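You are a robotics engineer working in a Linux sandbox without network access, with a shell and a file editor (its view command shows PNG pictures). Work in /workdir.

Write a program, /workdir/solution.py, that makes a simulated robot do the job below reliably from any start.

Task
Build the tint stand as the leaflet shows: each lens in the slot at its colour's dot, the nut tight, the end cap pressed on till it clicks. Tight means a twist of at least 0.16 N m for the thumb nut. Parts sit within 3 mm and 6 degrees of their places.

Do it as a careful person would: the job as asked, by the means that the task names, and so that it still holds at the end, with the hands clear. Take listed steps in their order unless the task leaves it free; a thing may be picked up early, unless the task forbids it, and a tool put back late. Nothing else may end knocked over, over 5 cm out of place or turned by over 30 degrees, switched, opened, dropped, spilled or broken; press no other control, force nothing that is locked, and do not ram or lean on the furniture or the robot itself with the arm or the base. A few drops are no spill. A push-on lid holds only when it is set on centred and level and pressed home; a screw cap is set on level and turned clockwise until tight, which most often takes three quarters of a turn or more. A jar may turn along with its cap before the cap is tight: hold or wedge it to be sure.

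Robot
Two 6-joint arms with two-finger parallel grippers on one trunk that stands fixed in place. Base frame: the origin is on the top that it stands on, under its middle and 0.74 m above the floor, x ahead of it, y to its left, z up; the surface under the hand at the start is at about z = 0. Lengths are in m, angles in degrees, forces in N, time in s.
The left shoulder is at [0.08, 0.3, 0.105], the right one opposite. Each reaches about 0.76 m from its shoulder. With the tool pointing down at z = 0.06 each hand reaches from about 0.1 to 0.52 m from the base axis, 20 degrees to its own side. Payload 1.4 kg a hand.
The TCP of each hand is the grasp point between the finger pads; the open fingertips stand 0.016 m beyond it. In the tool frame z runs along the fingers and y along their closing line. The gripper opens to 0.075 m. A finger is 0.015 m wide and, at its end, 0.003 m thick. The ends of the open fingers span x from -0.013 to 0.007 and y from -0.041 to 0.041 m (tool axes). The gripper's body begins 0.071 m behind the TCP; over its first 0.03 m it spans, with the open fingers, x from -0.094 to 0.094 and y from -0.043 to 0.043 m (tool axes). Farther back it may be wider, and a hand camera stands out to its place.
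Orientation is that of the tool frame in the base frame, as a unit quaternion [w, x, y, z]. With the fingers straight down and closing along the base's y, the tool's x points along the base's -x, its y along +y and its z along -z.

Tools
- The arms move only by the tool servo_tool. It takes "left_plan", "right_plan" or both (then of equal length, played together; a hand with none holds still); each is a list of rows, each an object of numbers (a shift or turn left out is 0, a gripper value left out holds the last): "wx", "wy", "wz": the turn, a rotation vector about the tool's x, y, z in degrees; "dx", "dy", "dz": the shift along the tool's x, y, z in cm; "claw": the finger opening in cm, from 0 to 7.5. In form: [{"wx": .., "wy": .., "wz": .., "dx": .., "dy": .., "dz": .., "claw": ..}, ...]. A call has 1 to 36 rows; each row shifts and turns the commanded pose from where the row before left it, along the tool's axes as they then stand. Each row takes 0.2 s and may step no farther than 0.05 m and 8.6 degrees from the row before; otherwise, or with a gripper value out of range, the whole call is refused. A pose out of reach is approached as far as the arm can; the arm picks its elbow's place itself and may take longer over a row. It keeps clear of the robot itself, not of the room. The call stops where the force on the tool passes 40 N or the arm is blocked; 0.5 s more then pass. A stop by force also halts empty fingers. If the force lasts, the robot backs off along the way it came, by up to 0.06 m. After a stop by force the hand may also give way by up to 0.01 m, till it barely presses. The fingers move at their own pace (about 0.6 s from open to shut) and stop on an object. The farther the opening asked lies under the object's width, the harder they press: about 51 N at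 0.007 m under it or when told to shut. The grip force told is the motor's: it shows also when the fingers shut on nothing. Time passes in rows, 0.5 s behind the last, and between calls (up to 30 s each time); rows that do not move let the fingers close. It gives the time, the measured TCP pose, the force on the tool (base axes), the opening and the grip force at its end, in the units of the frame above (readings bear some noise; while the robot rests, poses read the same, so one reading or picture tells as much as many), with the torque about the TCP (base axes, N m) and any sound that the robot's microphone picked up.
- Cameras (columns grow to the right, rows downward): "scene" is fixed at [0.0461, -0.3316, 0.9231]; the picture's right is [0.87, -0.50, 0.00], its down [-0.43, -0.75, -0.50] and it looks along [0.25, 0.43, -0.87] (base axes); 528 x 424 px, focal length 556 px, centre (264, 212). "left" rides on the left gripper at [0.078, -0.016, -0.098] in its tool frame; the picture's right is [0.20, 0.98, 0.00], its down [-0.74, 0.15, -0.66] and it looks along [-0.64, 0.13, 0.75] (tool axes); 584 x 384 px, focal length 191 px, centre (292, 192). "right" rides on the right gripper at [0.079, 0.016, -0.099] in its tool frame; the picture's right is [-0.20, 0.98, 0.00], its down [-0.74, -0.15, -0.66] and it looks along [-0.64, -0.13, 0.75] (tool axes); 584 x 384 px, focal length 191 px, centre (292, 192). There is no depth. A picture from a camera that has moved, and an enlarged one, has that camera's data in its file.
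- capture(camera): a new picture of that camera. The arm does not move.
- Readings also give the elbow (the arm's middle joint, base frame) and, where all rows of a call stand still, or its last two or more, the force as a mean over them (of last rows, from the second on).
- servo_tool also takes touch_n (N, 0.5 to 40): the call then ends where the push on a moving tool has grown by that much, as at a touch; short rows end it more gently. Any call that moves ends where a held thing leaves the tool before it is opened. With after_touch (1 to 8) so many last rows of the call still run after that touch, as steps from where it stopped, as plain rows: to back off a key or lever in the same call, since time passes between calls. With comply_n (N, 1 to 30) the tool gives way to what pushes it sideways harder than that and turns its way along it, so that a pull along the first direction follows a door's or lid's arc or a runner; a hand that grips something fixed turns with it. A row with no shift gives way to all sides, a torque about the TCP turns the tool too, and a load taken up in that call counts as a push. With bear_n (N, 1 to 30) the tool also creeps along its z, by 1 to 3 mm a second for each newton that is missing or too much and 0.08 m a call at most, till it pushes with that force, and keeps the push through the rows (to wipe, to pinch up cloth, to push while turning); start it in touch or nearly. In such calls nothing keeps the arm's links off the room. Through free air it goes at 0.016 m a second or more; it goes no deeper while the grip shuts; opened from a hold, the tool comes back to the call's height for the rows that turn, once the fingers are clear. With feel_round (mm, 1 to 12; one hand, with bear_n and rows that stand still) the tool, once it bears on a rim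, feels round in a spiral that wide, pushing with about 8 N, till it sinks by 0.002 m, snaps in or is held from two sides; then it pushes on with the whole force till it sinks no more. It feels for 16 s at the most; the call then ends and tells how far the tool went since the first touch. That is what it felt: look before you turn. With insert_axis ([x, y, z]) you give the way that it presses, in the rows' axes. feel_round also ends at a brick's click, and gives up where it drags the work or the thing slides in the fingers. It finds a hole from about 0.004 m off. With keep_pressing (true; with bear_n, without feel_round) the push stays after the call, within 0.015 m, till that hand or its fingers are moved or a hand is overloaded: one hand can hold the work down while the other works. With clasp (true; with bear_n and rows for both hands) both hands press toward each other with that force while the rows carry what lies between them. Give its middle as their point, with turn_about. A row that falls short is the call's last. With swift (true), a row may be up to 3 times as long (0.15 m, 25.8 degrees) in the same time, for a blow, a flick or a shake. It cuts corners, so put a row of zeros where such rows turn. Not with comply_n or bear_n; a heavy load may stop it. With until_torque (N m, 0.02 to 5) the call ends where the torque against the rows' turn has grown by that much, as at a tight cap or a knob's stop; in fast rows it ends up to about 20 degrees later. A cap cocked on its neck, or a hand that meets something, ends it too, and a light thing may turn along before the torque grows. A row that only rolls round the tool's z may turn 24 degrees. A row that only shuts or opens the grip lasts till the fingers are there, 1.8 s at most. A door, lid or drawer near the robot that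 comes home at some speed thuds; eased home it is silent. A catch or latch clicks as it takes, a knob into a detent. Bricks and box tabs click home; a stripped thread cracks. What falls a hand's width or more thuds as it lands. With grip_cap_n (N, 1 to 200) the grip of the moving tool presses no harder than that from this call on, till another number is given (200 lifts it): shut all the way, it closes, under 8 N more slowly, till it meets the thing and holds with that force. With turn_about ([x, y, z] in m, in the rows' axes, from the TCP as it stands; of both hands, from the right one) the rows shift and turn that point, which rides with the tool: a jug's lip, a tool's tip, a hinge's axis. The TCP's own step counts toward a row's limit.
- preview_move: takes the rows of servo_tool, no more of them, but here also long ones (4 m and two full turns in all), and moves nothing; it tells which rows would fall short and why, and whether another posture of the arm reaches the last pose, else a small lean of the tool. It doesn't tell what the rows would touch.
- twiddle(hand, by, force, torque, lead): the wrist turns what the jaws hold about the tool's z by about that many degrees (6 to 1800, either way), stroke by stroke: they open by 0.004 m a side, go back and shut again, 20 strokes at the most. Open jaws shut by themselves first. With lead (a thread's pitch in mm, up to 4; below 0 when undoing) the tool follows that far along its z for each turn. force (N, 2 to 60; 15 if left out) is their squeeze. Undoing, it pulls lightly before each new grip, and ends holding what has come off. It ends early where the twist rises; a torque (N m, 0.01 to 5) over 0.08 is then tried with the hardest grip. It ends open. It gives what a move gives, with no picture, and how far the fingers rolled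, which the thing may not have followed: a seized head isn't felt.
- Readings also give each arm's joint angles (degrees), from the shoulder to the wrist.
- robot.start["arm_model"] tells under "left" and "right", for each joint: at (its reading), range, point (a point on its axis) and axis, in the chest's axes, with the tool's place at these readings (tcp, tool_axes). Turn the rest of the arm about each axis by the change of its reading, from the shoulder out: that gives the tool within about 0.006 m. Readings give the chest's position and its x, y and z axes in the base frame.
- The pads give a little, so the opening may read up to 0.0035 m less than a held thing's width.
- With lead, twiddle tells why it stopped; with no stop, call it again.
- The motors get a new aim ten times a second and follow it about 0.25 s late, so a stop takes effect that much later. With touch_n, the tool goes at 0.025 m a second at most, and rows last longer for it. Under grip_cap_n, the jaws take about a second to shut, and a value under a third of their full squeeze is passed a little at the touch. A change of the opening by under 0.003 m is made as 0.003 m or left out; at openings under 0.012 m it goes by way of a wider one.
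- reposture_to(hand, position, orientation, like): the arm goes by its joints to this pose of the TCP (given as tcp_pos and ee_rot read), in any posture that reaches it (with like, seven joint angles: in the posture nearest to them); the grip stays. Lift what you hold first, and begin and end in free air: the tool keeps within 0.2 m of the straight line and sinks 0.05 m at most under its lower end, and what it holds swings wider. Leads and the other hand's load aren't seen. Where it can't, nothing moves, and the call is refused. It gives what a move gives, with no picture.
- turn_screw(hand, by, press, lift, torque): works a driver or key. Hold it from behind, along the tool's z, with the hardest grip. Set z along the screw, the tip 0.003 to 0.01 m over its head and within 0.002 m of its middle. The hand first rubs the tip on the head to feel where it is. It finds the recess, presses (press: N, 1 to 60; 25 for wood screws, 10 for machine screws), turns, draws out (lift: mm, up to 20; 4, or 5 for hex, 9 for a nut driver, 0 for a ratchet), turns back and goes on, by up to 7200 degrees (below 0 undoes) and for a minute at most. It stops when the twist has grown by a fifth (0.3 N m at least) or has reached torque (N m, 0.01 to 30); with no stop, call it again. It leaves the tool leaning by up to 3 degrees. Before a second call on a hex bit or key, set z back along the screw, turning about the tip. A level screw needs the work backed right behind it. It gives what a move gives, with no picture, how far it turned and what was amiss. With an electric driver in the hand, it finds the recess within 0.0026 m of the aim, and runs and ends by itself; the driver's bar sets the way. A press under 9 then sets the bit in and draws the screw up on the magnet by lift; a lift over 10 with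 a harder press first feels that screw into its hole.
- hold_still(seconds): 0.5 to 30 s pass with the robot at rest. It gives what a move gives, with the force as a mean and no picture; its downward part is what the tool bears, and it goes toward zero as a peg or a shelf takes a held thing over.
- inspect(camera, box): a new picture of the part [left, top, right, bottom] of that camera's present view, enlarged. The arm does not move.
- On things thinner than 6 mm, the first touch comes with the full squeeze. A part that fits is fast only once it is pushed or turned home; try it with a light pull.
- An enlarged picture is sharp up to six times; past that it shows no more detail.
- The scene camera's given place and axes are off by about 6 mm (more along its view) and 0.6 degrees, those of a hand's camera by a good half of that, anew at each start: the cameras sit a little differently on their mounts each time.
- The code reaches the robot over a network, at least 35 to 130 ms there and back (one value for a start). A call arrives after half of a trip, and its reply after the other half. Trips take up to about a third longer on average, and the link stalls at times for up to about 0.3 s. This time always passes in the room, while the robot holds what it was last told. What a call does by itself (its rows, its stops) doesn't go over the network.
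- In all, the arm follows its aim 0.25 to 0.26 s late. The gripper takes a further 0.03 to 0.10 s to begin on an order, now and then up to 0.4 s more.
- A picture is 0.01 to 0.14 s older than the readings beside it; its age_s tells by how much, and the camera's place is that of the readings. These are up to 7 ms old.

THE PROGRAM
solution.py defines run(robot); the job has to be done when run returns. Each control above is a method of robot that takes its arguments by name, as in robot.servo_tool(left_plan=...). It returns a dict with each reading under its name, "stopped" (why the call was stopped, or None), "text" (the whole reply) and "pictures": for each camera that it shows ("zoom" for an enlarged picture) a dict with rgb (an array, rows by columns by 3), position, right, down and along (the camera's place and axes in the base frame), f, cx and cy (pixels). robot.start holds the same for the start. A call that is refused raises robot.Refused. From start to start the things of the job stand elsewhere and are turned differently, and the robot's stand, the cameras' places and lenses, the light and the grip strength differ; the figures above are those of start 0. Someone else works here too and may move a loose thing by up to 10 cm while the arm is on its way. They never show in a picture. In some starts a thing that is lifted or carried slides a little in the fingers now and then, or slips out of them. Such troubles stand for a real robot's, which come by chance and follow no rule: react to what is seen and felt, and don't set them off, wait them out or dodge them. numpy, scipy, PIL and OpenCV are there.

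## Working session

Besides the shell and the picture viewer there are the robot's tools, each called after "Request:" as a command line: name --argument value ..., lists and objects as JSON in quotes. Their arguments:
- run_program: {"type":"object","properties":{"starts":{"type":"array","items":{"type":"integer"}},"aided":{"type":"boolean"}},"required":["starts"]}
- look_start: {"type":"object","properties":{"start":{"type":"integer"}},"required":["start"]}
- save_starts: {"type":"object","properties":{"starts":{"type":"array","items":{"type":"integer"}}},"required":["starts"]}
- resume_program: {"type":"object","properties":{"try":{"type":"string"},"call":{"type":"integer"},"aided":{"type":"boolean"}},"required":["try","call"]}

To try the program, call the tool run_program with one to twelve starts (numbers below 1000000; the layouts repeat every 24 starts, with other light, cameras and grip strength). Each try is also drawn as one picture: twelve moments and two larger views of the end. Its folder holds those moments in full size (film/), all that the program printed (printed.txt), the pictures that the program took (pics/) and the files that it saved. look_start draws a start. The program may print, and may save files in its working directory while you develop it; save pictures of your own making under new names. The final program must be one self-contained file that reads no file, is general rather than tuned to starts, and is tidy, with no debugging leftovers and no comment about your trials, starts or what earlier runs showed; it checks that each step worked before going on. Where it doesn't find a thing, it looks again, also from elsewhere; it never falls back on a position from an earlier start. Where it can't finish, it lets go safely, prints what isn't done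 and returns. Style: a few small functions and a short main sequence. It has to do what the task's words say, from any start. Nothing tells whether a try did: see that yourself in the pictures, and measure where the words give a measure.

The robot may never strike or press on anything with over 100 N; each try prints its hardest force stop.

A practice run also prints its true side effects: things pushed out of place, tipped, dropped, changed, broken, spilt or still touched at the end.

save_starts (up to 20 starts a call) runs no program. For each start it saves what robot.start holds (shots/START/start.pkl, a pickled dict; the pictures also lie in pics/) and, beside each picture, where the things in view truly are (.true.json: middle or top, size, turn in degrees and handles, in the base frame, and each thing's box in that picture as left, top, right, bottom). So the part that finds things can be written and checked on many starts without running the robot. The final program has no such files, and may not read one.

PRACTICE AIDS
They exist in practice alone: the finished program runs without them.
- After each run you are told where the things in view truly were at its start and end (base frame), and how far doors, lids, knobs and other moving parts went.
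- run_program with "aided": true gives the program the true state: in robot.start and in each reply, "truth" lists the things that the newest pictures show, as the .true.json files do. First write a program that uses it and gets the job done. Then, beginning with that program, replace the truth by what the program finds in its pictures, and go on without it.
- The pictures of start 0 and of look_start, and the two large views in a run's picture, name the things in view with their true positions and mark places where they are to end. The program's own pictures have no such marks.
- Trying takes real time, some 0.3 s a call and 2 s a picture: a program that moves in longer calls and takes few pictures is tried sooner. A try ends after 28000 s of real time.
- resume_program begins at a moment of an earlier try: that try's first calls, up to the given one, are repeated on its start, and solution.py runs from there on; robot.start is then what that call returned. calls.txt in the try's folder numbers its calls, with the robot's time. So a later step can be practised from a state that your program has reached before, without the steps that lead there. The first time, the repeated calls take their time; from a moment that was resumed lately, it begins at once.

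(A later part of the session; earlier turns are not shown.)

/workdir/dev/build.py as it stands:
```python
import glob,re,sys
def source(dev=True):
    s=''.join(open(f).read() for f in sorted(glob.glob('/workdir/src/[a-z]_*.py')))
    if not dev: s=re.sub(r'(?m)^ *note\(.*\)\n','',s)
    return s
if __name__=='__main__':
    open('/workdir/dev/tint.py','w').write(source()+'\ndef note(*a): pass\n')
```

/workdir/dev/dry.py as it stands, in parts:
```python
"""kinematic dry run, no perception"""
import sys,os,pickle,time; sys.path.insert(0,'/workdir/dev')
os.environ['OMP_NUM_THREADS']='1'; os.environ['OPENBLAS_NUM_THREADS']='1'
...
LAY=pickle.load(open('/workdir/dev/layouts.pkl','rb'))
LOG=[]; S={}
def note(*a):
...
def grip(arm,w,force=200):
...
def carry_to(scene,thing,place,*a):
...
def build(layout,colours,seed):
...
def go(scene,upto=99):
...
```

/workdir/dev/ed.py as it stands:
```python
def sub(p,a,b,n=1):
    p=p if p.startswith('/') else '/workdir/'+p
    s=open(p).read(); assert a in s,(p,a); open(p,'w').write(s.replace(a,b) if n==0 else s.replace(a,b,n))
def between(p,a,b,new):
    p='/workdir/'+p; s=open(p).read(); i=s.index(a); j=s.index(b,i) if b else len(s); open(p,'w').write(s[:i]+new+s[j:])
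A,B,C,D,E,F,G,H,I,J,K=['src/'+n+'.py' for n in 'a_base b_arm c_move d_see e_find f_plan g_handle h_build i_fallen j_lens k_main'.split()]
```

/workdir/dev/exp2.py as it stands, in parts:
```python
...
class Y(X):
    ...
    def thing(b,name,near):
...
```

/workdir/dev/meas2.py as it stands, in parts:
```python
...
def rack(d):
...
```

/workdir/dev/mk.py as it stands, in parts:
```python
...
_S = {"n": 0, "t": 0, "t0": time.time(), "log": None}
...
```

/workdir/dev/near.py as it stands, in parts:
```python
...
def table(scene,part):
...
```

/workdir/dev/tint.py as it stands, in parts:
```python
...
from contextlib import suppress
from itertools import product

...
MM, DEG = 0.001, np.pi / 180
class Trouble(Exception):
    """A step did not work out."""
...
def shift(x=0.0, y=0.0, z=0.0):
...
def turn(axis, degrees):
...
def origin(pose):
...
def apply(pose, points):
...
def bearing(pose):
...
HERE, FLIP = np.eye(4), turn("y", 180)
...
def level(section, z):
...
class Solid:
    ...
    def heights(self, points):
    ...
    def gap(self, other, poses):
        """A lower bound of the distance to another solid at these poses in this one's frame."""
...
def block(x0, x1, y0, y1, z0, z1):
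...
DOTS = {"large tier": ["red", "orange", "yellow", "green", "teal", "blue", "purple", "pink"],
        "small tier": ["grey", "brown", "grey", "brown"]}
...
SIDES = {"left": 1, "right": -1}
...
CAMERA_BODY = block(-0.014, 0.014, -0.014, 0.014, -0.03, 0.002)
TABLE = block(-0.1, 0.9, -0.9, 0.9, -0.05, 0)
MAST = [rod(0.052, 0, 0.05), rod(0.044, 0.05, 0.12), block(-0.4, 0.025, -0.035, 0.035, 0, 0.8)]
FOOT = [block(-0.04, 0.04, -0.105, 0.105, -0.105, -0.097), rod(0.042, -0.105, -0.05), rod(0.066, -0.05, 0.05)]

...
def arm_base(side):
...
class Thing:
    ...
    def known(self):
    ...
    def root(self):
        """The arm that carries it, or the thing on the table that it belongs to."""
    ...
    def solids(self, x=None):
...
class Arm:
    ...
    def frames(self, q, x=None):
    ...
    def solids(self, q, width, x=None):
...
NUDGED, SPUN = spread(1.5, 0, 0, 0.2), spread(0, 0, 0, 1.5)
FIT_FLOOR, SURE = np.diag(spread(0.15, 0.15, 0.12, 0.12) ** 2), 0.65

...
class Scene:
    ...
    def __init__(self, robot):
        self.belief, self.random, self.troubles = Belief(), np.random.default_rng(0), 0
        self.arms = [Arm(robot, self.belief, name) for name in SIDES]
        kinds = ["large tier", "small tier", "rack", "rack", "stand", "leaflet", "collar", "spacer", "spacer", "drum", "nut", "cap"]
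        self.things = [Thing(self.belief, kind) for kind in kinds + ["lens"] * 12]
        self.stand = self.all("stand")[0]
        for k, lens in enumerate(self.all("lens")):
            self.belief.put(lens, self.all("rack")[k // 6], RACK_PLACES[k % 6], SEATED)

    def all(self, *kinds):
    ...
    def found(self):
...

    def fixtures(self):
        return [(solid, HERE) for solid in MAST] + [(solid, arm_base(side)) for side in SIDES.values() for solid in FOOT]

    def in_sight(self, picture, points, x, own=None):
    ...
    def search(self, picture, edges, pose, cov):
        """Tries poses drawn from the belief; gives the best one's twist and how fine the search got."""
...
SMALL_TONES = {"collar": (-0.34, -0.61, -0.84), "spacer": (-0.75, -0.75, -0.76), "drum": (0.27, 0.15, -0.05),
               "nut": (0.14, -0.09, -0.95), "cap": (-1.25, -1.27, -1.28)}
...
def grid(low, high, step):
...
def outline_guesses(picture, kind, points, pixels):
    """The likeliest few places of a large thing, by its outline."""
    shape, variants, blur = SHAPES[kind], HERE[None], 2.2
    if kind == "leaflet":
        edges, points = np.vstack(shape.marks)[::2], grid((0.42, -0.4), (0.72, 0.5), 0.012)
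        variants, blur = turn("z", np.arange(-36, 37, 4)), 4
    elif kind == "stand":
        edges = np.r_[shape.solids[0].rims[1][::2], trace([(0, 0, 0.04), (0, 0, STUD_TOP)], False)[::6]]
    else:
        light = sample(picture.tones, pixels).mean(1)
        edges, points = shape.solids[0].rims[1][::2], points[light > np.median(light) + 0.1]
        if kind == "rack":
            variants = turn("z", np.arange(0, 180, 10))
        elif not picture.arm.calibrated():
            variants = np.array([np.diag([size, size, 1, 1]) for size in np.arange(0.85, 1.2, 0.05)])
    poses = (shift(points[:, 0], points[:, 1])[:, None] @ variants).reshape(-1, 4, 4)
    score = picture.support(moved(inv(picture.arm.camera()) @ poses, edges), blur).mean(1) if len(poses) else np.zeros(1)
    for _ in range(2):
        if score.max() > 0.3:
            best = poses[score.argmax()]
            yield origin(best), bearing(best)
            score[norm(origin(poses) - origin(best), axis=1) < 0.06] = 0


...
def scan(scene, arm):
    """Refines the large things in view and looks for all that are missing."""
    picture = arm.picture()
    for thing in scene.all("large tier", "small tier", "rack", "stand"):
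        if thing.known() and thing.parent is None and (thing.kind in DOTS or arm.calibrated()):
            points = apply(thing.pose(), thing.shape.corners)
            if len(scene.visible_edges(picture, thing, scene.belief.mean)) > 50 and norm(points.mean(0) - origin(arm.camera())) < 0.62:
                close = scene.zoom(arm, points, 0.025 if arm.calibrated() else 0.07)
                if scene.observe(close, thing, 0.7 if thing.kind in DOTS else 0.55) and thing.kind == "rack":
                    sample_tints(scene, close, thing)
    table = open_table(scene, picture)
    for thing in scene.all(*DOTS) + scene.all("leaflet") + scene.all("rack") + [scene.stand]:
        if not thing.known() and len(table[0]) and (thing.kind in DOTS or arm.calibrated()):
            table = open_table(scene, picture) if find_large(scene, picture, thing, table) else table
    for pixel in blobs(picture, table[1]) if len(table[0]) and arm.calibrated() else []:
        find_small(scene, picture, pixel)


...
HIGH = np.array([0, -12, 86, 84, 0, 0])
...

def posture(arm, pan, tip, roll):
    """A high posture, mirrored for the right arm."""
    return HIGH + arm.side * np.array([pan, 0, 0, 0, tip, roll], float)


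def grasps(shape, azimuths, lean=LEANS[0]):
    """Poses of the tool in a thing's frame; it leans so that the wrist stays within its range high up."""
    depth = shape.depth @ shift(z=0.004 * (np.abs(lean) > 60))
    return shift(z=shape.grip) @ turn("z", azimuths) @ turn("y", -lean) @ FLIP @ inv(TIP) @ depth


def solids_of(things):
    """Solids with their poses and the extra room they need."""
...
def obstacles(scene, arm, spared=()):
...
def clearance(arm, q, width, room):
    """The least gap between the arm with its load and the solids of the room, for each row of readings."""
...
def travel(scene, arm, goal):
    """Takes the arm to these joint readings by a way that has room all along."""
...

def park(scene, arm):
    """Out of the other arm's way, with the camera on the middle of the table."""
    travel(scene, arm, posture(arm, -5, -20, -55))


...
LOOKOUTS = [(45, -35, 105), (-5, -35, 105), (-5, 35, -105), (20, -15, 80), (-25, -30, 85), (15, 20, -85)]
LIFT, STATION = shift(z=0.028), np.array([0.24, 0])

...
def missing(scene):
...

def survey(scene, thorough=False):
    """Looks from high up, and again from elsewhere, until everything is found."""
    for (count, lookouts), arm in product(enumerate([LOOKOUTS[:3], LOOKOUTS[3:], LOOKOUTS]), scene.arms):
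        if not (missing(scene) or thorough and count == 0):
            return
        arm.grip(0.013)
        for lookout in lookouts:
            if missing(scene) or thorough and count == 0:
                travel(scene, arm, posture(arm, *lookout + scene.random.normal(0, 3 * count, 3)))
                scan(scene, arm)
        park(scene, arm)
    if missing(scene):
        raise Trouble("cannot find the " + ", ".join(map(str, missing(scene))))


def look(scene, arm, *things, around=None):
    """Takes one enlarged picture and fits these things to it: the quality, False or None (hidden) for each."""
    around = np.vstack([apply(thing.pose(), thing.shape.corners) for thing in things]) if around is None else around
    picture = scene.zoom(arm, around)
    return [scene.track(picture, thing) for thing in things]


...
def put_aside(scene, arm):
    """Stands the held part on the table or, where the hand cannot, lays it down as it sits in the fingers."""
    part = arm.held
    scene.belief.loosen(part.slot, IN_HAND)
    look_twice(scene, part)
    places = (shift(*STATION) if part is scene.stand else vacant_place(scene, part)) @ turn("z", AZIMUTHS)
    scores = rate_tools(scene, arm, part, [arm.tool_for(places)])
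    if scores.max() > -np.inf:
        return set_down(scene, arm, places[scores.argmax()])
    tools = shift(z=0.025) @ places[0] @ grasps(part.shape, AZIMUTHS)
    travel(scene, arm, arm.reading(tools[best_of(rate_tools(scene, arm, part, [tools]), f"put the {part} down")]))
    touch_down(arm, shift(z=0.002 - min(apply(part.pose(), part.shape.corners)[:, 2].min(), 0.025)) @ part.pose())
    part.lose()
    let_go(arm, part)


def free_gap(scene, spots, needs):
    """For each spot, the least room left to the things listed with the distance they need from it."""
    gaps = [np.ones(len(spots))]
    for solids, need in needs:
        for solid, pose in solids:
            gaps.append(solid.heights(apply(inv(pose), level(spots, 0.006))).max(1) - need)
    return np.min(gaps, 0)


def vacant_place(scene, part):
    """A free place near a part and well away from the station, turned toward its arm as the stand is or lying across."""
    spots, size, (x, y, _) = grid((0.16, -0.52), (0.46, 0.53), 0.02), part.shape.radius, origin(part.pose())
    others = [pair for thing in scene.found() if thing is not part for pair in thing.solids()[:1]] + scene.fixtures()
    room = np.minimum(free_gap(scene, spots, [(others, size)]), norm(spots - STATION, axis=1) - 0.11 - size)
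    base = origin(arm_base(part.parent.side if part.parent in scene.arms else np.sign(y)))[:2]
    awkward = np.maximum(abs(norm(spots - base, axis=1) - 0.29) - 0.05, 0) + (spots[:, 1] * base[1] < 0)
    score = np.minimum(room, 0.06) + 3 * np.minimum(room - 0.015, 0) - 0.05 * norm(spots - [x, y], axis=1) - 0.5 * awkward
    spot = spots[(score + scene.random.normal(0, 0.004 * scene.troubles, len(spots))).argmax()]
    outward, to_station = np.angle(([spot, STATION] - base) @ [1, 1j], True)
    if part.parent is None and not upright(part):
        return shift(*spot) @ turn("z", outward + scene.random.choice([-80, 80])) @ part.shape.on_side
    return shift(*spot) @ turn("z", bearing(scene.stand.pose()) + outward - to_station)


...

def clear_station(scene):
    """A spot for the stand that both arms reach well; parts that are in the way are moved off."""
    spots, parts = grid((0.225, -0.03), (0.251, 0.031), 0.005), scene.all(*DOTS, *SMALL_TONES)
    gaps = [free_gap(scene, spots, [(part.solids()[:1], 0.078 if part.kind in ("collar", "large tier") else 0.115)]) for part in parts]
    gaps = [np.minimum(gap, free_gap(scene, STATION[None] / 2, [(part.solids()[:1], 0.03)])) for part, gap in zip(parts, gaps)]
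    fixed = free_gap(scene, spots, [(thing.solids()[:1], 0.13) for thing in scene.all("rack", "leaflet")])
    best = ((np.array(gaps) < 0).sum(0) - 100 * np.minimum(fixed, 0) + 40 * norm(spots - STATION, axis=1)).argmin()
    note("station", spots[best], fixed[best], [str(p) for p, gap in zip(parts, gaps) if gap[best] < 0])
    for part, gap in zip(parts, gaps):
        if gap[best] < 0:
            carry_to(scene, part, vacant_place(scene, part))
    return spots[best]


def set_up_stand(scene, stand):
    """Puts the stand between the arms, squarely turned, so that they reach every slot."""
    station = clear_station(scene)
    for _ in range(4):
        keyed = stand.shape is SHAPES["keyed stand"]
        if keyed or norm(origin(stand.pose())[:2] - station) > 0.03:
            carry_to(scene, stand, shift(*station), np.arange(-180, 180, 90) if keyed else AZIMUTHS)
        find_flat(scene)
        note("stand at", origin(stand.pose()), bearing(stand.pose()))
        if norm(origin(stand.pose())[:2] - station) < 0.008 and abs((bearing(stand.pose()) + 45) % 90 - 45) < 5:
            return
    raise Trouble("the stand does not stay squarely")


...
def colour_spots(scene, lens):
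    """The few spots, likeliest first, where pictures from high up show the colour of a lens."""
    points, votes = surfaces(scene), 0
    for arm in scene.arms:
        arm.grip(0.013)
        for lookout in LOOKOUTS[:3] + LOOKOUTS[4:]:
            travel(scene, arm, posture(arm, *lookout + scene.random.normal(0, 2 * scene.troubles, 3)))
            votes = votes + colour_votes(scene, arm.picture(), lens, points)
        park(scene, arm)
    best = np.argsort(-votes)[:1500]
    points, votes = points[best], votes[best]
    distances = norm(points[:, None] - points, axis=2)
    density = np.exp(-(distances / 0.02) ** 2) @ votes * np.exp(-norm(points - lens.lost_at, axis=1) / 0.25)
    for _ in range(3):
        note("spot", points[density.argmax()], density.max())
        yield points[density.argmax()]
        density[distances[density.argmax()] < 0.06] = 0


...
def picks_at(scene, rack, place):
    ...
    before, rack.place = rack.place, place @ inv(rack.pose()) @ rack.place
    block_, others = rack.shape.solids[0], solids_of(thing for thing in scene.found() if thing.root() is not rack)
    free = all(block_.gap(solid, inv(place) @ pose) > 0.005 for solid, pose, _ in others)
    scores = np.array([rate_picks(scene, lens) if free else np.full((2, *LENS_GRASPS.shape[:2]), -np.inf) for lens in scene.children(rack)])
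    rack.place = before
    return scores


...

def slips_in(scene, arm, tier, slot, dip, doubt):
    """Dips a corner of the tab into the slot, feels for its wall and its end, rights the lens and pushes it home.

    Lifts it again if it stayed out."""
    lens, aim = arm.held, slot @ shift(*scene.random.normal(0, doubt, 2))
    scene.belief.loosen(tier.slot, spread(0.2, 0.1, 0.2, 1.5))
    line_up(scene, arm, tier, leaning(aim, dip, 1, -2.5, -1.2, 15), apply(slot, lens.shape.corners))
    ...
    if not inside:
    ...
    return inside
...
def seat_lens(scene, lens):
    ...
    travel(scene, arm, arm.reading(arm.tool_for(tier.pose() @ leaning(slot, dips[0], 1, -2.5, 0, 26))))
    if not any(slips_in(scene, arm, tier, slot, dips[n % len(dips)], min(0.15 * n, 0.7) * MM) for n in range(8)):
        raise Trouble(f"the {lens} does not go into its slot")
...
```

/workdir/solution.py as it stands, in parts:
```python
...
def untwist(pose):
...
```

View /tmp/w.png

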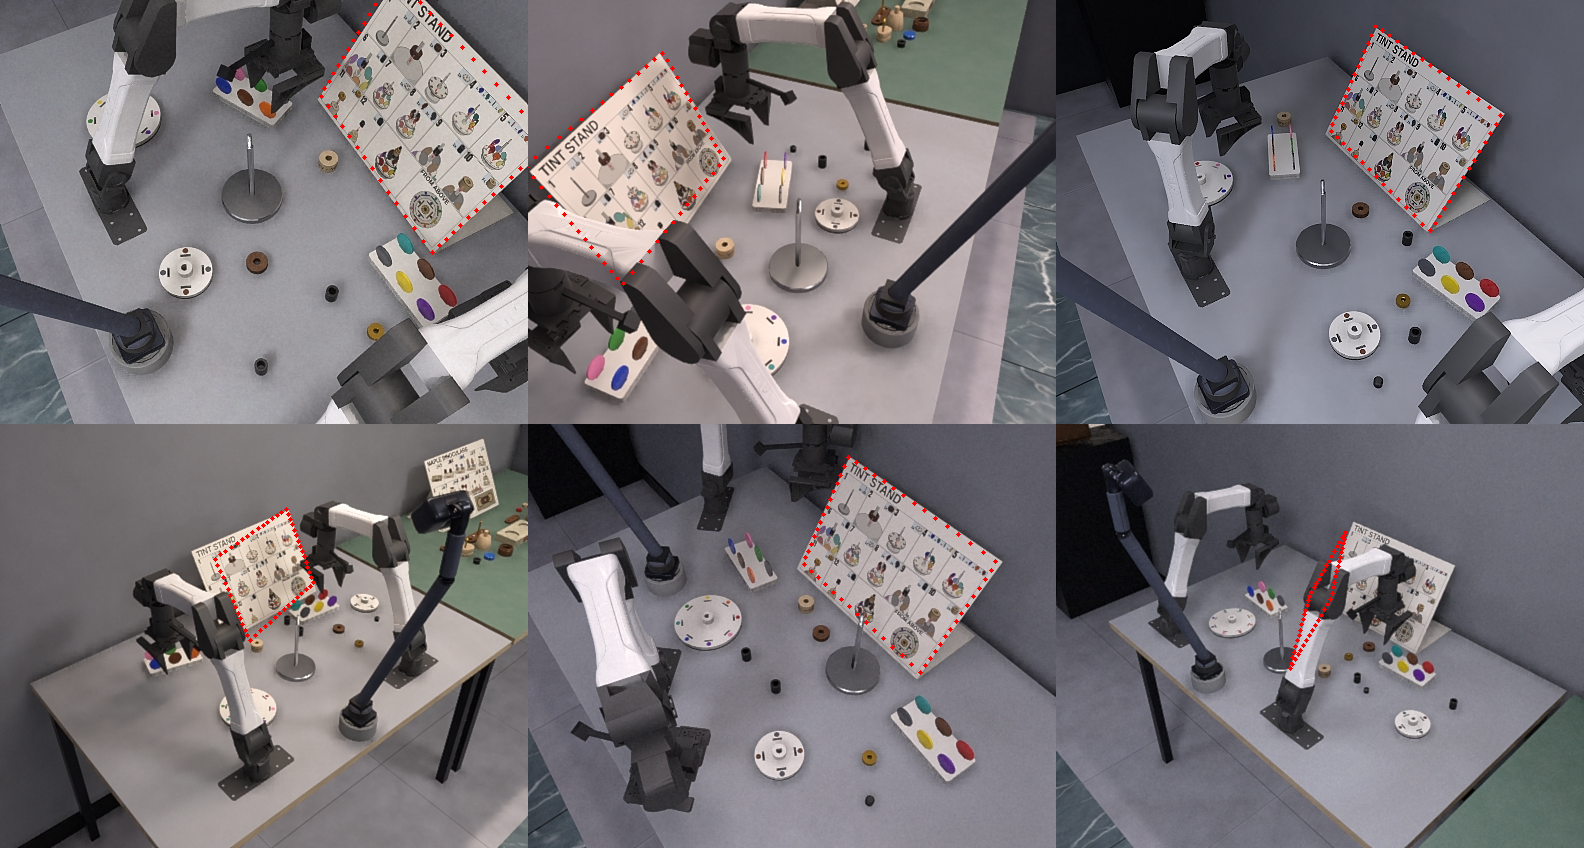

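```bash
cd /workdir && cat > /tmp/e1.py <<'EOF'
import sys; sys.path.insert(0,'/workdir/dev')
from ed import *
sub(B,'''TABLE = block(-0.1, 0.9, -0.9, 0.9, -0.05, 0)
''','''TABLE = block(-0.1, 0.9, -0.9, 0.9, -0.05, 0)
WALL, BRINK = block(0.2, 0.3, -1.2, 1.2, 0, 1.2), block(-0.7, -0.53, -1.2, 1.2, 0, 0.1)  # in the leaflet's frame
''')
sub(D,'''        self.stand = self.all("stand")[0]
''','''        self.stand, self.leaflet = self.all("stand", "leaflet")
        self.station = STATION
''')
sub(D,'''FIT_FLOOR, SURE =''','''STATION = np.array([0.24, 0])
FIT_FLOOR, SURE =''')
sub(D,'''    def fixtures(self):
        return [(solid, HERE) for solid in MAST] + [(solid, arm_base(side)) for side in SIDES.values() for solid in FOOT]
''','''    def border(self, solid):
        """A solid at the table's edge with its pose, once the leaflet tells how the table lies."""
        if not self.leaflet.known():
            return []
        pose = self.leaflet.pose()
        return [(solid, shift(*pose[:2, 3]) @ turn("z", bearing(pose)))]

    def fixtures(self):
        feet = [(solid, arm_base(side)) for side in SIDES.values() for solid in FOOT]
        return [(solid, HERE) for solid in MAST] + feet + self.border(WALL)
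''')
sub(E,'''grid((0.42, -0.4), (0.72, 0.5), 0.012)
        variants, blur = turn("z", np.arange(-36, 37, 4)), 4''','''grid((0.3, -0.35), (0.64, 0.45), 0.012)
        variants, blur = turn("z", np.arange(-52, 53, 4)), 4''')
sub(E,'''scene.all(*DOTS) + scene.all("leaflet") + scene.all("rack") + [scene.stand]:''','''[*scene.all(*DOTS), scene.leaflet, *scene.all("rack"), scene.stand]:''')
between(F,'def posture(','def grasps(','')
between(F,'def park(',None,'''def rise(scene, arm, pan, tip, roll):
    """Takes a high posture, mirrored for the right arm, and turned inward as far as the wall demands."""
    postures = HIGH + arm.side * np.array([[pan - inward, 0, 0, 0, tip, roll] for inward in range(0, 70, 5)])
    gaps = clearance(arm, postures, arm.width, [(*pair, 0) for pair in scene.fixtures()])
    travel(scene, arm, postures[gaps.argmax()])


def park(scene, arm):
    """Out of the other arm's way, with the camera on the middle of the table."""
    rise(scene, arm, -5, -20, -55)
''')
sub(G,'LIFT, STATION = shift(z=0.028), np.array([0.24, 0])','LIFT = shift(z=0.028)')
between(G,'def survey(','def look(','''def survey(scene, thorough=False):
    """Looks from high up, and again from elsewhere, until everything is found; first inward, where no wall can be."""
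    rounds = [LOOKOUTS[1:2]] * (not scene.leaflet.known()) + [LOOKOUTS[:3], LOOKOUTS[3:], LOOKOUTS]
    for (count, lookouts), arm in product(enumerate(rounds, 3 - len(rounds)), scene.arms):
        wanted = lambda: missing(scene) or thorough and count <= 0
        if not wanted():
            return
        arm.grip(0.013)
        for lookout in lookouts:
            if wanted():
                rise(scene, arm, *lookout + scene.random.normal(0, 3 * max(count, 0), 3))
                scan(scene, arm)
        park(scene, arm)
    if missing(scene):
        raise Trouble("cannot find the " + ", ".join(map(str, missing(scene))))


''')
sub(G,'shift(*STATION) if part','shift(*scene.station) if part')
sub(G,'''thing.solids()[:1]] + scene.fixtures()
    room = np.minimum(free_gap(scene, spots, [(others, size)]), norm(spots - STATION, axis=1) - 0.11 - size)''','''thing.solids()[:1]] + scene.fixtures()
    room = np.minimum(free_gap(spots, others + scene.border(BRINK)), norm(spots - scene.station, axis=1) - 0.11) - size''')
sub(G,'np.angle(([spot, STATION] - base)','np.angle(([spot, scene.station] - base)')
between(G,'def free_gap(','def vacant_place(','''def free_gap(spots, solids):
    """For each spot on the table, the room left to some solids."""
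    return np.min([solid.heights(apply(inv(pose), level(spots, 0.006))).max(1) for solid, pose in solids], 0)


''')
between(H,'def clear_station(','def set_up_stand(','''def clear_station(scene):
    """Chooses a spot for the stand that both arms reach well, and moves off the parts that are in the way."""
    spots, parts = grid((0.225, -0.13), (0.321, 0.131), 0.005), scene.all(*DOTS, *SMALL_TONES)
    blocking = np.array([(free_gap(spots, part.solids()[:1]) < (0.078 if part.kind in ("collar", "large tier") else 0.115))
                         | (free_gap(STATION[None] / 2, part.solids()[:1]) < 0.03) for part in parts])
    cramped = np.maximum(0.13 - free_gap(spots, [thing.solids()[0] for thing in scene.all("rack", "leaflet")]), 0)
    away = norm(spots - STATION, axis=1)
    best = (blocking.sum(0) + 100 * cramped + 40 * away + 3 * (away > 0.032)).argmin()
    scene.station = spots[best]
    note("station", spots[best], cramped[best], [str(p) for p, b in zip(parts, blocking[:, best]) if b])
    for part in compress(parts, blocking[:, best]):
        carry_to(scene, part, vacant_place(scene, part))


''')
sub(A,'from itertools import product','from itertools import compress, product')
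sub(H,'''    station = clear_station(scene)
''','''    clear_station(scene)
    astray = lambda: norm(origin(stand.pose())[:2] - scene.station)
''')
sub(H,'''if keyed or norm(origin(stand.pose())[:2] - station) > 0.03:
            carry_to(scene, stand, shift(*station),''','''if keyed or astray() > 0.03:
            carry_to(scene, stand, shift(*scene.station),''')
sub(H,'if norm(origin(stand.pose())[:2] - station) < 0.008 and','if astray() < 0.008 and')
sub(I,'travel(scene, arm, posture(arm, *lookout + scene.random.normal(0, 2 * scene.troubles, 3)))','rise(scene, arm, *lookout + scene.random.normal(0, 2 * scene.troubles, 3))')
sub(J,'''    block_, others = rack.shape.solids[0], solids_of(thing for thing in scene.found() if thing.root() is not rack)
    free = all(block_.gap(solid, inv(place) @ pose) > 0.005 for solid, pose, _ in others)''','''    others = solids_of(thing for thing in scene.found() if thing.root() is not rack)
    free = all(rack.shape.solids[0].gap(solid, inv(place) @ pose) > 0.005 for solid, pose, _ in others)''')
EOF
python3 /tmp/e1.py && grep -n 'posture(\|STATION\|free_gap' src/*.py | cut -c1-150; python3 dev/build.py && (python3 dev/dry.py 17 0 1 2 3 4 5 6 7 8 9 10 > /tmp/d0.txt 2>&1 &) ; (python3 dev/dry.py 11 12 13 14 15 16 18 19 20 21 22 23 > /tmp/d1.txt 2>&1 &); sleep 60; cat /tmp/d0.txt /tmp/d1.txt | cut -c1-260
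```

```text
src/d_see.py:8:STATION = np.array([0.24, 0])
src/d_see.py:96:        self.station = STATION
src/g_handle.py:182:def free_gap(spots, solids):
src/g_handle.py:191:    room = np.minimum(free_gap(spots, others + scene.border(BRINK)), norm(spots - scene.station, axis=1) - 0.11) - size
src/h_build.py:47:    blocking = np.array([(free_gap(spots, part.solids()[:1]) < (0.078 if part.kind in ("collar", "large tier") else 0.115))
src/h_build.py:48:                         | (free_gap(STATION[None] / 2, part.solids()[:1]) < 0.03) for part in parts])
src/h_build.py:49:    cramped = np.maximum(0.13 - free_gap(spots, [thing.solids()[0] for thing in scene.all("rack", "leaflet")]), 0)
src/h_build.py:50:    away = norm(spots - STATION, axis=1)
17 ok 49s rows 978s
11 ok 20s rows 930s
     0 0 0 -3.6 | 1 0 0 -3.7 | 0 0 0 -3.3 | 1 0 0 -3.5 | 0 0 0 -3.4 | 1 0 0 -3.4 | 0 0 0 -4.9 | 1 0 0 -3.6 | 0 3 0 -4.9 | 1 3 0 -5.2 | 0 3 0 -5.2 | 1 3 0 -5.0
     station [0.24 0.  ] 0.0 []
     carry stand [ 0.198 -0.064] [0.24 0.  ]
     stand at [0.24 0.   0.  ] -67.49999956750212
     carry stand [0.24 0.  ] [0.24 0.  ]
     stand at [0.24 0.   0.  ] -89.99999955980857
12 ok 29s rows 877s
```

```bash
cd /workdir && python3 dev/pecks.py 055 056; grep -h PECK runs/056_start1[2368]/log.txt runs/056_start2[13]/log.txt | awk '{print}' | python3 -c "
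import sys,re
for l in sys.stdin:
    m=re.search(r'PECK (\(.*?\)) \[(.*?)\] (.*)',l); v=[float(x) for x in m[2].split()]
    if v[2]>=2.5: print(m[1],' '.join('%5.1f'%x for x in v),m[3])
" | head -60
```

```text
('blue', 'left', 0, -9.5, 3.0) 7 first 0.86 [2]
('blue', 'left', 0, -9.5, 7.5) 1 first 0.00 [2]
('blue', 'left', 0, 9.5, 7.5) 12 first 0.75 [2, 2, 2]
('blue', 'left', 1, 9.5, 7.5) 1 first 1.00 []
('blue', 'right', 0, -9.5, 7.5) 1 first 1.00 []
('brown', 'left', 0, -9.5, 7.5) 1 first 1.00 []
('brown', 'left', 0, 9.5, 7.5) 2 first 1.00 []
('brown', 'left', 1, 9.5, 7.5) 1 first 1.00 []
('brown', 'left', 3, 9.5, 7.5) 11 first 1.00 []
('brown', 'left', 5, -9.5, 7.5) 1 first 1.00 []
('brown', 'left', 5, 9.5, 7.5) 5 first 0.80 [2]
('brown', 'right', 0, -9.5, 7.5) 2 first 1.00 []
('brown', 'right', 0, 9.5, 7.5) 1 first 0.00 [3]
('brown', 'right', 3, 9.5, 7.5) 7 first 1.00 []
('brown', 'right', 5, -9.5, 7.5) 1 first 0.00 [6]
('brown', 'right', 5, 9.5, 7.5) 7 first 0.71 [2]
('brown', 'right', 6, -9.5, 7.5) 3 first 0.33 [2, 8]
('green', 'left', 0, -9.5, 7.5) 1 first 1.00 []
('green', 'left', 0, 9.5, 3.0) 1 first 1.00 []
('green', 'left', 0, 9.5, 7.5) 10 first 0.70 [3, 2, 2]
('green', 'left', 1, 9.5, 7.5) 8 first 0.62 [2, 2, 3]
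('green', 'left', 2, 9.5, 3.0) 1 first 0.00 [4]
('green', 'left', 2, 9.5, 7.5) 1 first 0.00 [4]
('green', 'right', 0, -9.5, 3.0) 1 first 0.00 [3]
('green', 'right', 5, 9.5, 7.5) 1 first 1.00 []
('grey', 'left', 0, -9.5, 7.5) 9 first 0.89 [3]
('grey', 'left', 0, 9.5, 7.5) 2 first 1.00 []
('grey', 'left', 1, -9.5, 7.5) 2 first 0.50 [2]
('grey', 'left', 1, 9.5, 7.5) 5 first 1.00 []
('grey', 'left', 2, -9.5, 3.0) 1 first 1.00 []
('grey', 'left', 3, -9.5, 7.5) 1 first 1.00 []
('grey', 'left', 3, 9.5, 7.5) 2 first 0.50 [2]
('grey', 'left', 5, 9.5, 7.5) 2 first 1.00 []
('grey', 'left', 6, -9.5, 7.5) 1 first 0.00 [2]
('grey', 'right', 0, -9.5, 7.5) 9 first 0.78 [2, 9]
('grey', 'right', 1, 9.5, 7.5) 6 first 0.50 [2, 2, 16]
('grey', 'right', 3, 9.5, 7.5) 1 first 1.00 []
('grey', 'right', 6, -9.5, 3.0) 1 first 1.00 []
('grey', 'right', 6, -9.5, 7.5) 1 first 0.00 [4]
('orange', 'left', 0, -9.5, 3.0) 1 first 1.00 []
('orange', 'left', 0, 9.5, 3.0) 2 first 1.00 []
('orange', 'left', 0, 9.5, 7.5) 10 first 0.90 [2]
('orange', 'right', 0, 9.5, 7.5) 4 first 0.75 [2]
('orange', 'right', 3, 9.5, 7.5) 2 first 1.00 []
('orange', 'right', 5, 9.5, 7.5) 1 first 0.00 [2]
('pink', 'left', 0, -9.5, 3.0) 1 first 1.00 []
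('pink', 'left', 0, 9.5, 7.5) 11 first 0.55 [2, 3, 3, 3, 3]
('pink', 'left', 1, 9.5, 7.5) 8 first 0.62 [2, 2, 2]
('purple', 'right', 0, -9.5, 7.5) 2 first 0.50 [2]
('purple', 'right', 0, 9.5, 7.5) 17 first 0.82 [2, 2, 2]
('purple', 'right', 1, 9.5, 7.5) 1 first 1.00 []
('red', 'left', 0, 9.5, 7.5) 1 first 1.00 []
('red', 'left', 1, -9.5, 7.5) 1 first 0.00 [2]
('red', 'right', 0, -9.5, 7.5) 5 first 0.40 [3, 2, 4]
('red', 'right', 0, 9.5, 7.5) 5 first 0.60 [2, 2]
('red', 'right', 1, -9.5, 7.5) 1 first 0.00 [2]
('red', 'right', 1, 9.5, 7.5) 6 first 1.00 []
('teal', 'left', 0, -9.5, 7.5) 1 first 1.00 []
('teal', 'right', 0, -9.5, 7.5) 9 first 0.89 [2]
('teal', 'right', 0, 9.5, 7.5) 2 first 1.00 []
('teal', 'right', 1, -9.5, 7.5) 2 first 0.50 [2]
('teal', 'right', 1, 9.5, 7.5) 7 first 1.00 []
('teal', 'right', 5, 9.5, 7.5) 1 first 0.00 [6]
('yellow', 'left', 0, -9.5, 7.5) 1 first 1.00 []
('yellow', 'left', 0, 9.5, 7.5) 3 first 1.00 []
('yellow', 'right', 0, -9.5, 7.5) 1 first 1.00 []
('yellow', 'right', 0, 9.5, 7.5) 15 first 0.93 [2]
('yellow', 'right', 1, 9.5, 7.5) 2 first 1.00 []
(9.5, 7.5)  -0.8   3.1  10.2  -0.6  -1.1  -4.0 [0.6, 2.0, 17.2]
(-9.5, 3)   1.7  -0.6   9.9   2.0  -1.4   1.0 [0.4, 3.1, 11.3]
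(9.5, 7.5)  -1.5   2.2  10.3  -0.6  -0.8  -3.2 [0.3, 2.1, 18.8]
(-9.5, 7.5)   3.1  -2.1  10.5   1.8  -1.8   2.2 [-1.0, 2.5, 13.1]
(9.5, 3)   0.7  -1.3  10.4   1.7  -1.0   1.8 [-2.3, 0.2, 19.2]
(-9.5, 7.5)   2.7   0.1   9.9   1.6  -2.1   2.2 [-1.0, 3.6, 12.0]
(9.5, 7.5)  -2.0  -2.7  10.5  -0.2  -1.3   4.7 [-1.1, -3.8, 18.3]
(-9.5, 7.5)  -0.8  -1.8  10.1   1.2   2.2  -8.4 [-4.1, -2.2, 12.2]
(-9.5, 3)  -5.1   3.5  10.5   0.7   2.1  -2.6 [-4.8, -1.0, 14.4]
(-9.5, 7.5)  -4.9   2.0  10.4   1.0   2.2  -2.8 [-4.9, -2.0, 15.6]
(-9.5, 3)  -3.6   2.0  10.5   0.6   2.2  -2.6 [-3.6, -1.1, 16.3]
(-9.5, 7.5)  -6.8   0.8  10.0   0.9   2.5  -2.9 [-4.4, -3.8, 12.6]
(-9.5, 3)  -6.3   7.7  11.9  -0.1   3.8  -8.1 [-3.3, -1.1, 15.4]
(-9.5, 7.5)  -7.0   1.8  12.5   1.5   3.3  -6.1 [-3.7, -0.8, 15.2]
(-9.5, 3)  -1.5   3.3  12.3   1.7   2.2  -4.6 [-3.3, -2.8, 14.2]
(9.5, 7.5)  -0.7   2.3  10.1  -0.8  -1.6  -3.2 [1.9, 1.0, 19.5]
(-9.5, 7.5)   4.6  -2.7  10.5   1.3  -2.2   1.1 [-2.3, 1.8, 12.6]
(9.5, 7.5)   3.4  -0.9   8.8  -0.7  -2.9  -5.0 [0.6, 0.2, 5.2]
(-9.5, 7.5)  -1.8   0.4  10.3   0.1   2.6   6.5 [-4.0, 0.7, 14.4]
(9.5, 7.5)   4.5   0.3  10.3  -0.0  -0.4  -0.5 [1.1, -2.0, 19.6]
(9.5, 7.5)   2.2  -1.7  10.5   0.7  -2.1   6.1 [1.3, 1.0, 4.1]
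(-9.5, 7.5)  -1.4  -1.3  10.1  -0.2   2.7  -8.1 [-3.8, -1.7, 12.8]
(-9.5, 3)  -6.1   1.0  10.0  -0.2   2.5  -2.0 [-2.3, -1.1, 12.6]
(-9.5, 7.5)  -6.6   1.8   9.6   0.1   3.1  -1.8 [-4.0, -1.2, 15.5]
(9.5, 7.5)   1.9  -0.6   9.9  -1.5  -1.7  -1.0 [-0.4, -1.1, 11.8]
(9.5, 3)  -3.3   2.1  10.2  -1.4   0.1  -0.2 [0.5, 0.7, 18.6]
```

```bash
cd /workdir && cat > /tmp/e2.py <<'EOF'
import sys; sys.path.insert(0,'/workdir/dev')
from ed import *
sub(J,'def slips_in(scene, arm, tier, slot, dip, doubt):','def slips_in(scene, arm, tier, slot, dip, attempt):')
sub(J,'''    lens, aim = arm.held, slot @ shift(*scene.random.normal(0, doubt, 2))
''','''    lens, aim = arm.held, slot @ shift(*scene.random.normal(0, 0.15 * attempt * MM, 2), -0.4 * (attempt // 2) * MM)
''')
sub(J,'dips[n % len(dips)], min(0.15 * n, 0.7) * MM) for n in range(8)):','dips[n % len(dips)], n) for n in range(6)):')
EOF
python3 /tmp/e2.py; sleep 200; cat /tmp/d0.txt /tmp/d1.txt | grep -vE 'stand at|carry stand' | cut -c1-200
```

```text
17 ok 49s rows 978s
     1 0 0 -3.1 | 1 0 0 -3.2 | 0 0 0 -3.0 | 1 0 0 -3.3 | 1 0 0 -3.6 | 1 3 0 -4.8 | 1 4 0 -4.2 | 1 3 0 -4.0 | 1 3 0 -4.7 | 0 3 0 -4.6 | 1 5 0 -4.2 | 0 5 0 -4.3
     station [ 0.3   -0.115] 0.0 ['spacer', 'drum']
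     carry spacer [ 0.25 -0.19] [ 0.4  -0.32]
     carry drum [ 0.36  -0.025] [ 0.24 -0.46]
     !! trouble no free way for the right arm
     !! trouble no free way for the right arm
     draw [ -4.3  -4.3 -30.   -3.9  -5.1 -30. ] 52.6 48.0
     draw grey lens right [np.int64(0), np.int64(5)] [-0.034  0.012  0.   ] 20.0 [-4.2 -3.3 -4.8 -3.2 -4.7 -4.7]
0 ok 22s rows 943s
     0 1 0 -3.7 | 1 0 0 -3.3 | 0 0 0 -3.7 | 1 0 0 -3.6 | 0 0 0 -4.5 | 1 0 0 -3.5 | 0 0 0 -3.2 | 1 0 0 -3.4 | 1 0 0 -5.3 | 0 6 0 -5.3 | 0 5 0 -4.2 | 0 5 0 -4.5
     station [0.23  0.005] 0.0 ['small tier', 'collar']
     carry small tier [0.119 0.084] [0.28 0.34]
     carry collar [0.227 0.034] [0.32 0.52]
1 ok 20s rows 884s
     0 0 0 -3.3 | 1 0 0 -3.3 | 0 0 0 -3.6 | 1 0 0 -3.6 | 0 0 0 -4.9 | 1 0 0 -3.6 | 0 0 0 -3.1 | 1 0 0 -3.5 | 0 3 0 -4.9 | 1 3 0 -5.0 | 0 5 0 -4.3 | 1 5 0 -4.4
     station [0.24 0.  ] 0.0 []
     carry large tier [0.249 0.206] [0.3  0.32]
2 ok 18s rows 971s
     0 0 0 -3.5 | 1 0 0 -3.7 | 0 0 0 -3.2 | 0 0 0 -3.4 | 0 0 0 -3.3 | 0 0 0 -3.3 | 1 0 0 -3.1 | 1 0 0 -3.5 | 0 5 0 -4.4 | 1 3 0 -4.8 | 1 3 0 -4.7 | 0 3 0 -4.6
     station [ 0.245 -0.02 ] 0.0 ['nut']
     carry nut [0.296 0.014] [0.34 0.24]
     carry small tier [0.43  0.147] [0.26 0.44]
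3 ok 21s rows 953s
     0 0 0 -3.7 | 1 0 0 -3.7 | 0 0 0 -3.4 | 1 0 0 -3.4 | 0 0 0 -3.5 | 1 0 0 -3.3 | 0 0 0 -4.9 | 1 0 0 -3.5 | 0 0 0 -5.3 | 1 3 0 -5.2 | 0 3 0 -5.0 | 1 3 0 -5.0
     station [0.24 0.  ] 0.0 ['spacer']
     carry spacer [0.149 0.033] [0.3  0.32]
4 ok 36s rows 961s
     0 0 0 -3.7 | 1 2 0 -4.3 | 0 0 0 -3.3 | 1 0 0 -3.5 | 0 0 0 -3.5 | 1 0 0 -3.4 | 1 2 0 -3.7 | 1 0 0 -3.7 | 0 3 0 -4.9 | 1 3 0 -4.9 | 1 3 0 -4.7 | 1 3 0 -5.0
     station [0.24 0.  ] 0.0 []
     carry large tier [0.234 0.218] [0.28 0.4 ]
     carry spacer [ 0.546 -0.282] [ 0.36 -0.14]
5 ok 28s rows 966s
     0 0 0 -3.4 | 1 0 0 -3.2 | 0 0 0 -3.6 | 1 0 0 -3.4 | 0 0 0 -4.8 | 1 0 0 -3.3 | 1 0 0 -4.7 | 1 0 0 -3.2 | 1 3 0 -4.8 | 0 3 0 -4.9 | 1 5 0 -4.3 | 1 3 0 -4.5
     station [0.24 0.  ] 0.0 ['drum']
     carry drum [ 0.147 -0.021] [ 0.32 -0.22]
     carry small tier [ 0.192 -0.251] [ 0.18 -0.52]
6 ok 29s rows 997s
     0 0 0 -3.3 | 1 0 0 -3.6 | 0 0 0 -4.9 | 1 0 0 -3.6 | 0 0 0 -3.7 | 1 0 0 -3.6 | 1 0 0 -3.7 | 1 0 0 -3.3 | 1 3 0 -5.0 | 0 3 0 -5.0 | 1 0 0 -5.3 | 0 5 0 -4.5
     station [ 0.24  -0.015] 0.0 []
     carry collar [ 0.127 -0.404] [ 0.28 -0.48]
     carry large tier [0.226 0.14 ] [0.24 0.46]
     carry small tier [ 0.179 -0.222] [ 0.22 -0.5 ]
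7 ok 32s rows 904s
11 ok 20s rows 930s
     0 0 0 -3.6 | 1 0 0 -3.7 | 0 0 0 -3.3 | 1 0 0 -3.5 | 0 0 0 -3.4 | 1 0 0 -3.4 | 0 0 0 -4.9 | 1 0 0 -3.6 | 0 3 0 -4.9 | 1 3 0 -5.2 | 0 3 0 -5.2 | 1 3 0 -5.0
     station [0.24 0.  ] 0.0 []
12 ok 29s rows 877s
     0 0 0 -3.6 | 1 0 0 -3.4 | 0 0 0 -3.7 | 1 0 0 -3.6 | 0 0 0 -4.8 | 1 0 0 -3.5 | 0 0 0 -3.3 | 1 0 0 -3.4 | 1 6 0 -5.2 | 0 6 0 -5.4 | 1 0 0 -5.4 | 0 3 0 -4.7
     station [0.24 0.  ] 0.0 []
13 ok 20s rows 976s
     0 0 0 -3.3 | 1 0 0 -3.4 | 0 0 0 -4.8 | 1 0 0 -3.5 | 0 0 0 -3.7 | 1 0 0 -3.5 | 0 0 0 -3.4 | 1 0 0 -3.3 | 1 6 0 -5.2 | 0 3 0 -5.0 | 1 1 0 -5.8 | 1 5 0 -4.2
     station [0.24 0.  ] 0.0 ['collar']
     carry collar [ 0.201 -0.064] [ 0.3  -0.32]
     carry large tier [0.233 0.161] [0.26 0.44]
     carry nut [ 0.179 -0.302] [ 0.3  -0.32]
14 ok 23s rows 930s
     0 0 0 -3.1 | 1 0 0 -3.5 | 0 0 0 -5.2 | 1 0 0 -3.6 | 0 0 0 -3.6 | 1 0 0 -3.7 | 0 0 0 -3.3 | 1 0 0 -3.6 | 1 3 0 -5.1 | 0 3 0 -5.1 | 1 5 0 -4.5 | 1 5 0 -4.0
     station [0.24 0.  ] 0.0 []
     draw [ -3.6  -6.   -5.7 -30.  -30.  -30. ] 80.9 75.5
     draw blue lens left [np.int64(1), np.int64(0)] [-0.035  0.009  0.   ] -20.0 [-3.1 -5.1 -3.3 -3.6 -5.2 -4. ]
15 ok 39s rows 974s
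     0 0 0 -3.5 | 1 0 0 -3.5 | 0 0 0 -3.2 | 0 0 0 -3.3 | 0 2 0 -5.0 | 1 0 0 -3.2 | 0 0 0 -4.3 | 1 0 0 -3.6 | 1 5 0 -4.3 | 0 3 0 -4.8 | 1 0 0 -5.2 | 0 0 0 -5.4
     station [0.225 0.005] 0.018287297068338842 ['cap']
     carry cap [0.32  0.029] [0.36 0.14]
     carry small tier [0.121 0.133] [0.3  0.28]
16 ok 22s rows 892s
     0 0 0 -3.1 | 1 0 0 -3.4 | 0 0 0 -4.7 | 1 0 0 -3.5 | 0 0 0 -3.5 | 1 2 0 -4.1 | 0 0 0 -3.2 | 1 0 0 -3.4 | 1 3 0 -4.8 | 0 3 0 -4.9 | 0 5 0 -4.4 | 0 5 0 -4.4
     station [0.245 0.015] 0.0 []
18 ok 24s rows 921s
     0 0 0 -3.3 | 1 2 0 -5.0 | 0 0 0 -5.0 | 1 0 0 -3.6 | 0 0 0 -3.7 | 1 0 0 -3.7 | 0 0 0 -3.4 | 1 0 0 -3.5 | 1 3 0 -5.0 | 0 2 0 -5.3 | 1 5 0 -4.4 | 0 5 0 -4.6
     station [0.24 0.  ] 0.0 []
     carry nut [ 0.179 -0.296] [ 0.28 -0.2 ]
19 ok 26s rows 948s
     0 0 0 -4.9 | 1 0 0 -3.6 | 0 0 0 -3.4 | 1 0 0 -3.4 | 0 0 0 -3.3 | 1 0 0 -3.4 | 0 0 0 -3.6 | 1 0 0 -3.7 | 1 3 0 -4.9 | 0 3 0 -4.7 | 1 3 0 -5.1 | 1 3 0 -4.8
     station [0.24 0.  ] 0.0 []
     carry large tier [0.231 0.189] [0.26 0.44]
20 ok 25s rows 1032s
     0 0 0 -4.9 | 1 0 0 -4.6 | 0 0 0 -3.5 | 1 0 0 -3.4 | 0 0 0 -3.3 | 1 0 0 -3.4 | 0 0 0 -3.7 | 1 2 0 -4.3 | 1 3 0 -5.5 | 0 3 0 -4.8 | 1 3 0 -5.1 | 0 3 0 -5.0
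     station [0.24 0.  ] 0.0 ['spacer']
     carry spacer [ 0.222 -0.015] [ 0.28 -0.2 ]
     carry large tier [0.256 0.172] [0.28 0.4 ]
     carry nut [ 0.136 -0.324] [ 0.28 -0.4 ]
21 ok 21s rows 986s
```

```bash
cd /workdir && python3 dev/build.py && cat > /tmp/t.py <<'EOF'
import sys; sys.path.insert(0,'/workdir/dev')
from dry import *
import tint, traceback
_t=tint.travel
def travel(scene,arm,goal):
    try: return _t(scene,arm,goal)
    except Trouble:
        print(S['step'],arm.held,[f.name for f in traceback.extract_stack()][-5:],'from',arm.aim.round(),origin(arm.pose()),'to',goal.round(),origin(arm.frames(goal)[-1]))
        room=obstacles(scene,arm)
        for q in (arm.aim,goal):
            g=[(clearance(arm,q[None],arm.width,[r])[0].round(3),origin(r[1]).round(2)) for r in room]; print(sorted(g,key=lambda v:v[0])[:3])
        raise
tint.travel=travel
scene=build(*LAY[17],17); print(go(scene,16)); print(LOG)
EOF
python3 /tmp/t.py | cut -c1-400; tail -22 /tmp/d0.txt /tmp/d1.txt | grep -E 'ok|FAIL|troub|LIMIT'
```

```text
collar None ['fetch_part', 'pick', 'take_hold', 'take_hold', 'travel'] from [  5. -12.  86.  84.  20.  55.] [ 0.305 -0.271  0.25 ] to [ 28.   4. 113.  33.   5.   1.] [ 0.373 -0.137  0.072]
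[(np.float64(0.03), array([ 0.14, -0.12,  0.  ])), (np.float64(0.03), array([ 0.14, -0.12,  0.  ])), (np.float64(0.03), array([ 0.35, -0.42,  0.  ]))]
[(np.float64(0.006), array([ 0.3 , -0.12,  0.  ])), (np.float64(0.011), array([ 0.3 , -0.12,  0.  ])), (np.float64(0.03), array([ 0.14, -0.12,  0.  ]))]
collar None ['fetch_part', 'pick', 'take_hold', 'take_hold', 'travel'] from [  5. -12.  86.  84.  20.  55.] [ 0.305 -0.271  0.25 ] to [ 28.   4. 113.  33.   5.   1.] [ 0.373 -0.137  0.072]
[(np.float64(0.03), array([ 0.14, -0.12,  0.  ])), (np.float64(0.03), array([ 0.14, -0.12,  0.  ])), (np.float64(0.03), array([ 0.35, -0.42,  0.  ]))]
[(np.float64(0.006), array([ 0.3 , -0.12,  0.  ])), (np.float64(0.011), array([ 0.3 , -0.12,  0.  ])), (np.float64(0.03), array([ 0.14, -0.12,  0.  ]))]
ok
["station [ 0.3   -0.115] 0.0 ['spacer', 'drum']", 'carry spacer [ 0.25 -0.19] [ 0.4  -0.32]', 'carry drum [ 0.36  -0.025] [ 0.24 -0.46]', 'carry stand [ 0.481 -0.21 ] [ 0.3   -0.115]', 'stand at [ 0.3   -0.115  0.   ] -127.50000005154193', 'carry stand [ 0.3   -0.115] [ 0.3   -0.115]', 'stand at [ 0.3   -0.115  0.   ] -90.00000003315911', '!! trouble no free way for the right arm', '!! trouble notail: option used in invalid context -- 2
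```

```bash
cd /workdir && cat /tmp/d0.txt /tmp/d1.txt | grep -E '^[0-9]|troub|LIMIT' | tr '\n' ';'; python3 dev/mk.py log && cp solution.py /tmp/sol_full.py && cat >> solution.py <<'EOF'


LEAFLET = []
_gr = get_ready
def get_ready(scene):
    _gr(scene)
    for t in scene.things[:12]:
        print(t, origin(t.pose()).round(4), round(bearing(t.pose()), 1))
    print(untwist(scene.leaflet.pose()), [l.colour for l in scene.all("lens")], "real", time.time() - _S["t0"])
EOF
grep -h 'DONE cap' runs/056*/log.txt | cut -c1-50
```

```text
17 ok 49s rows 978s;     !! trouble no free way for the right arm;     !! trouble no free way for the right arm;0 ok 22s rows 943s;1 ok 20s rows 884s;2 ok 18s rows 971s;3 ok 21s rows 953s;4 ok 36s rows 961s;5 ok 28s rows 966s;6 ok 29s rows 997s;7 ok 32s rows 904s;8 ok 43s rows 972s;9 ok 41s rows 985s;11 ok 20s rows 930s;12 ok 29s rows 877s;13 ok 20s rows 976s;14 ok 23s rows 930s;15 ok 39s rows 974s;16 ok 22s rows 892s;18 ok 24s rows 921s;19 ok 26s rows 948s;20 ok 25s rows 1032s;21 ok 21s rows 986s;22 ok 25s rows 1006s;23 ok 42s rows 925s;[859 1679s] DONE cap real 2140 [ 0.2312 -0.0146  0
[1024 1907s] DONE cap real 2289 [0.2399 0.0015 0.0
[1172 2243s] DONE cap real 2896 [0.2417 0.0175 0.0
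[1125 2052s] DONE cap real 2526 [ 0.2396 -0.0029  
[1242 2249s] DONE cap real 2925 [ 0.2401 -0.0035  
[1064 2020s] DONE cap real 2534 [0.2408 0.0039 0.0
[939 1720s] DONE cap real 2292 [ 0.2293 -0.0126  0
```

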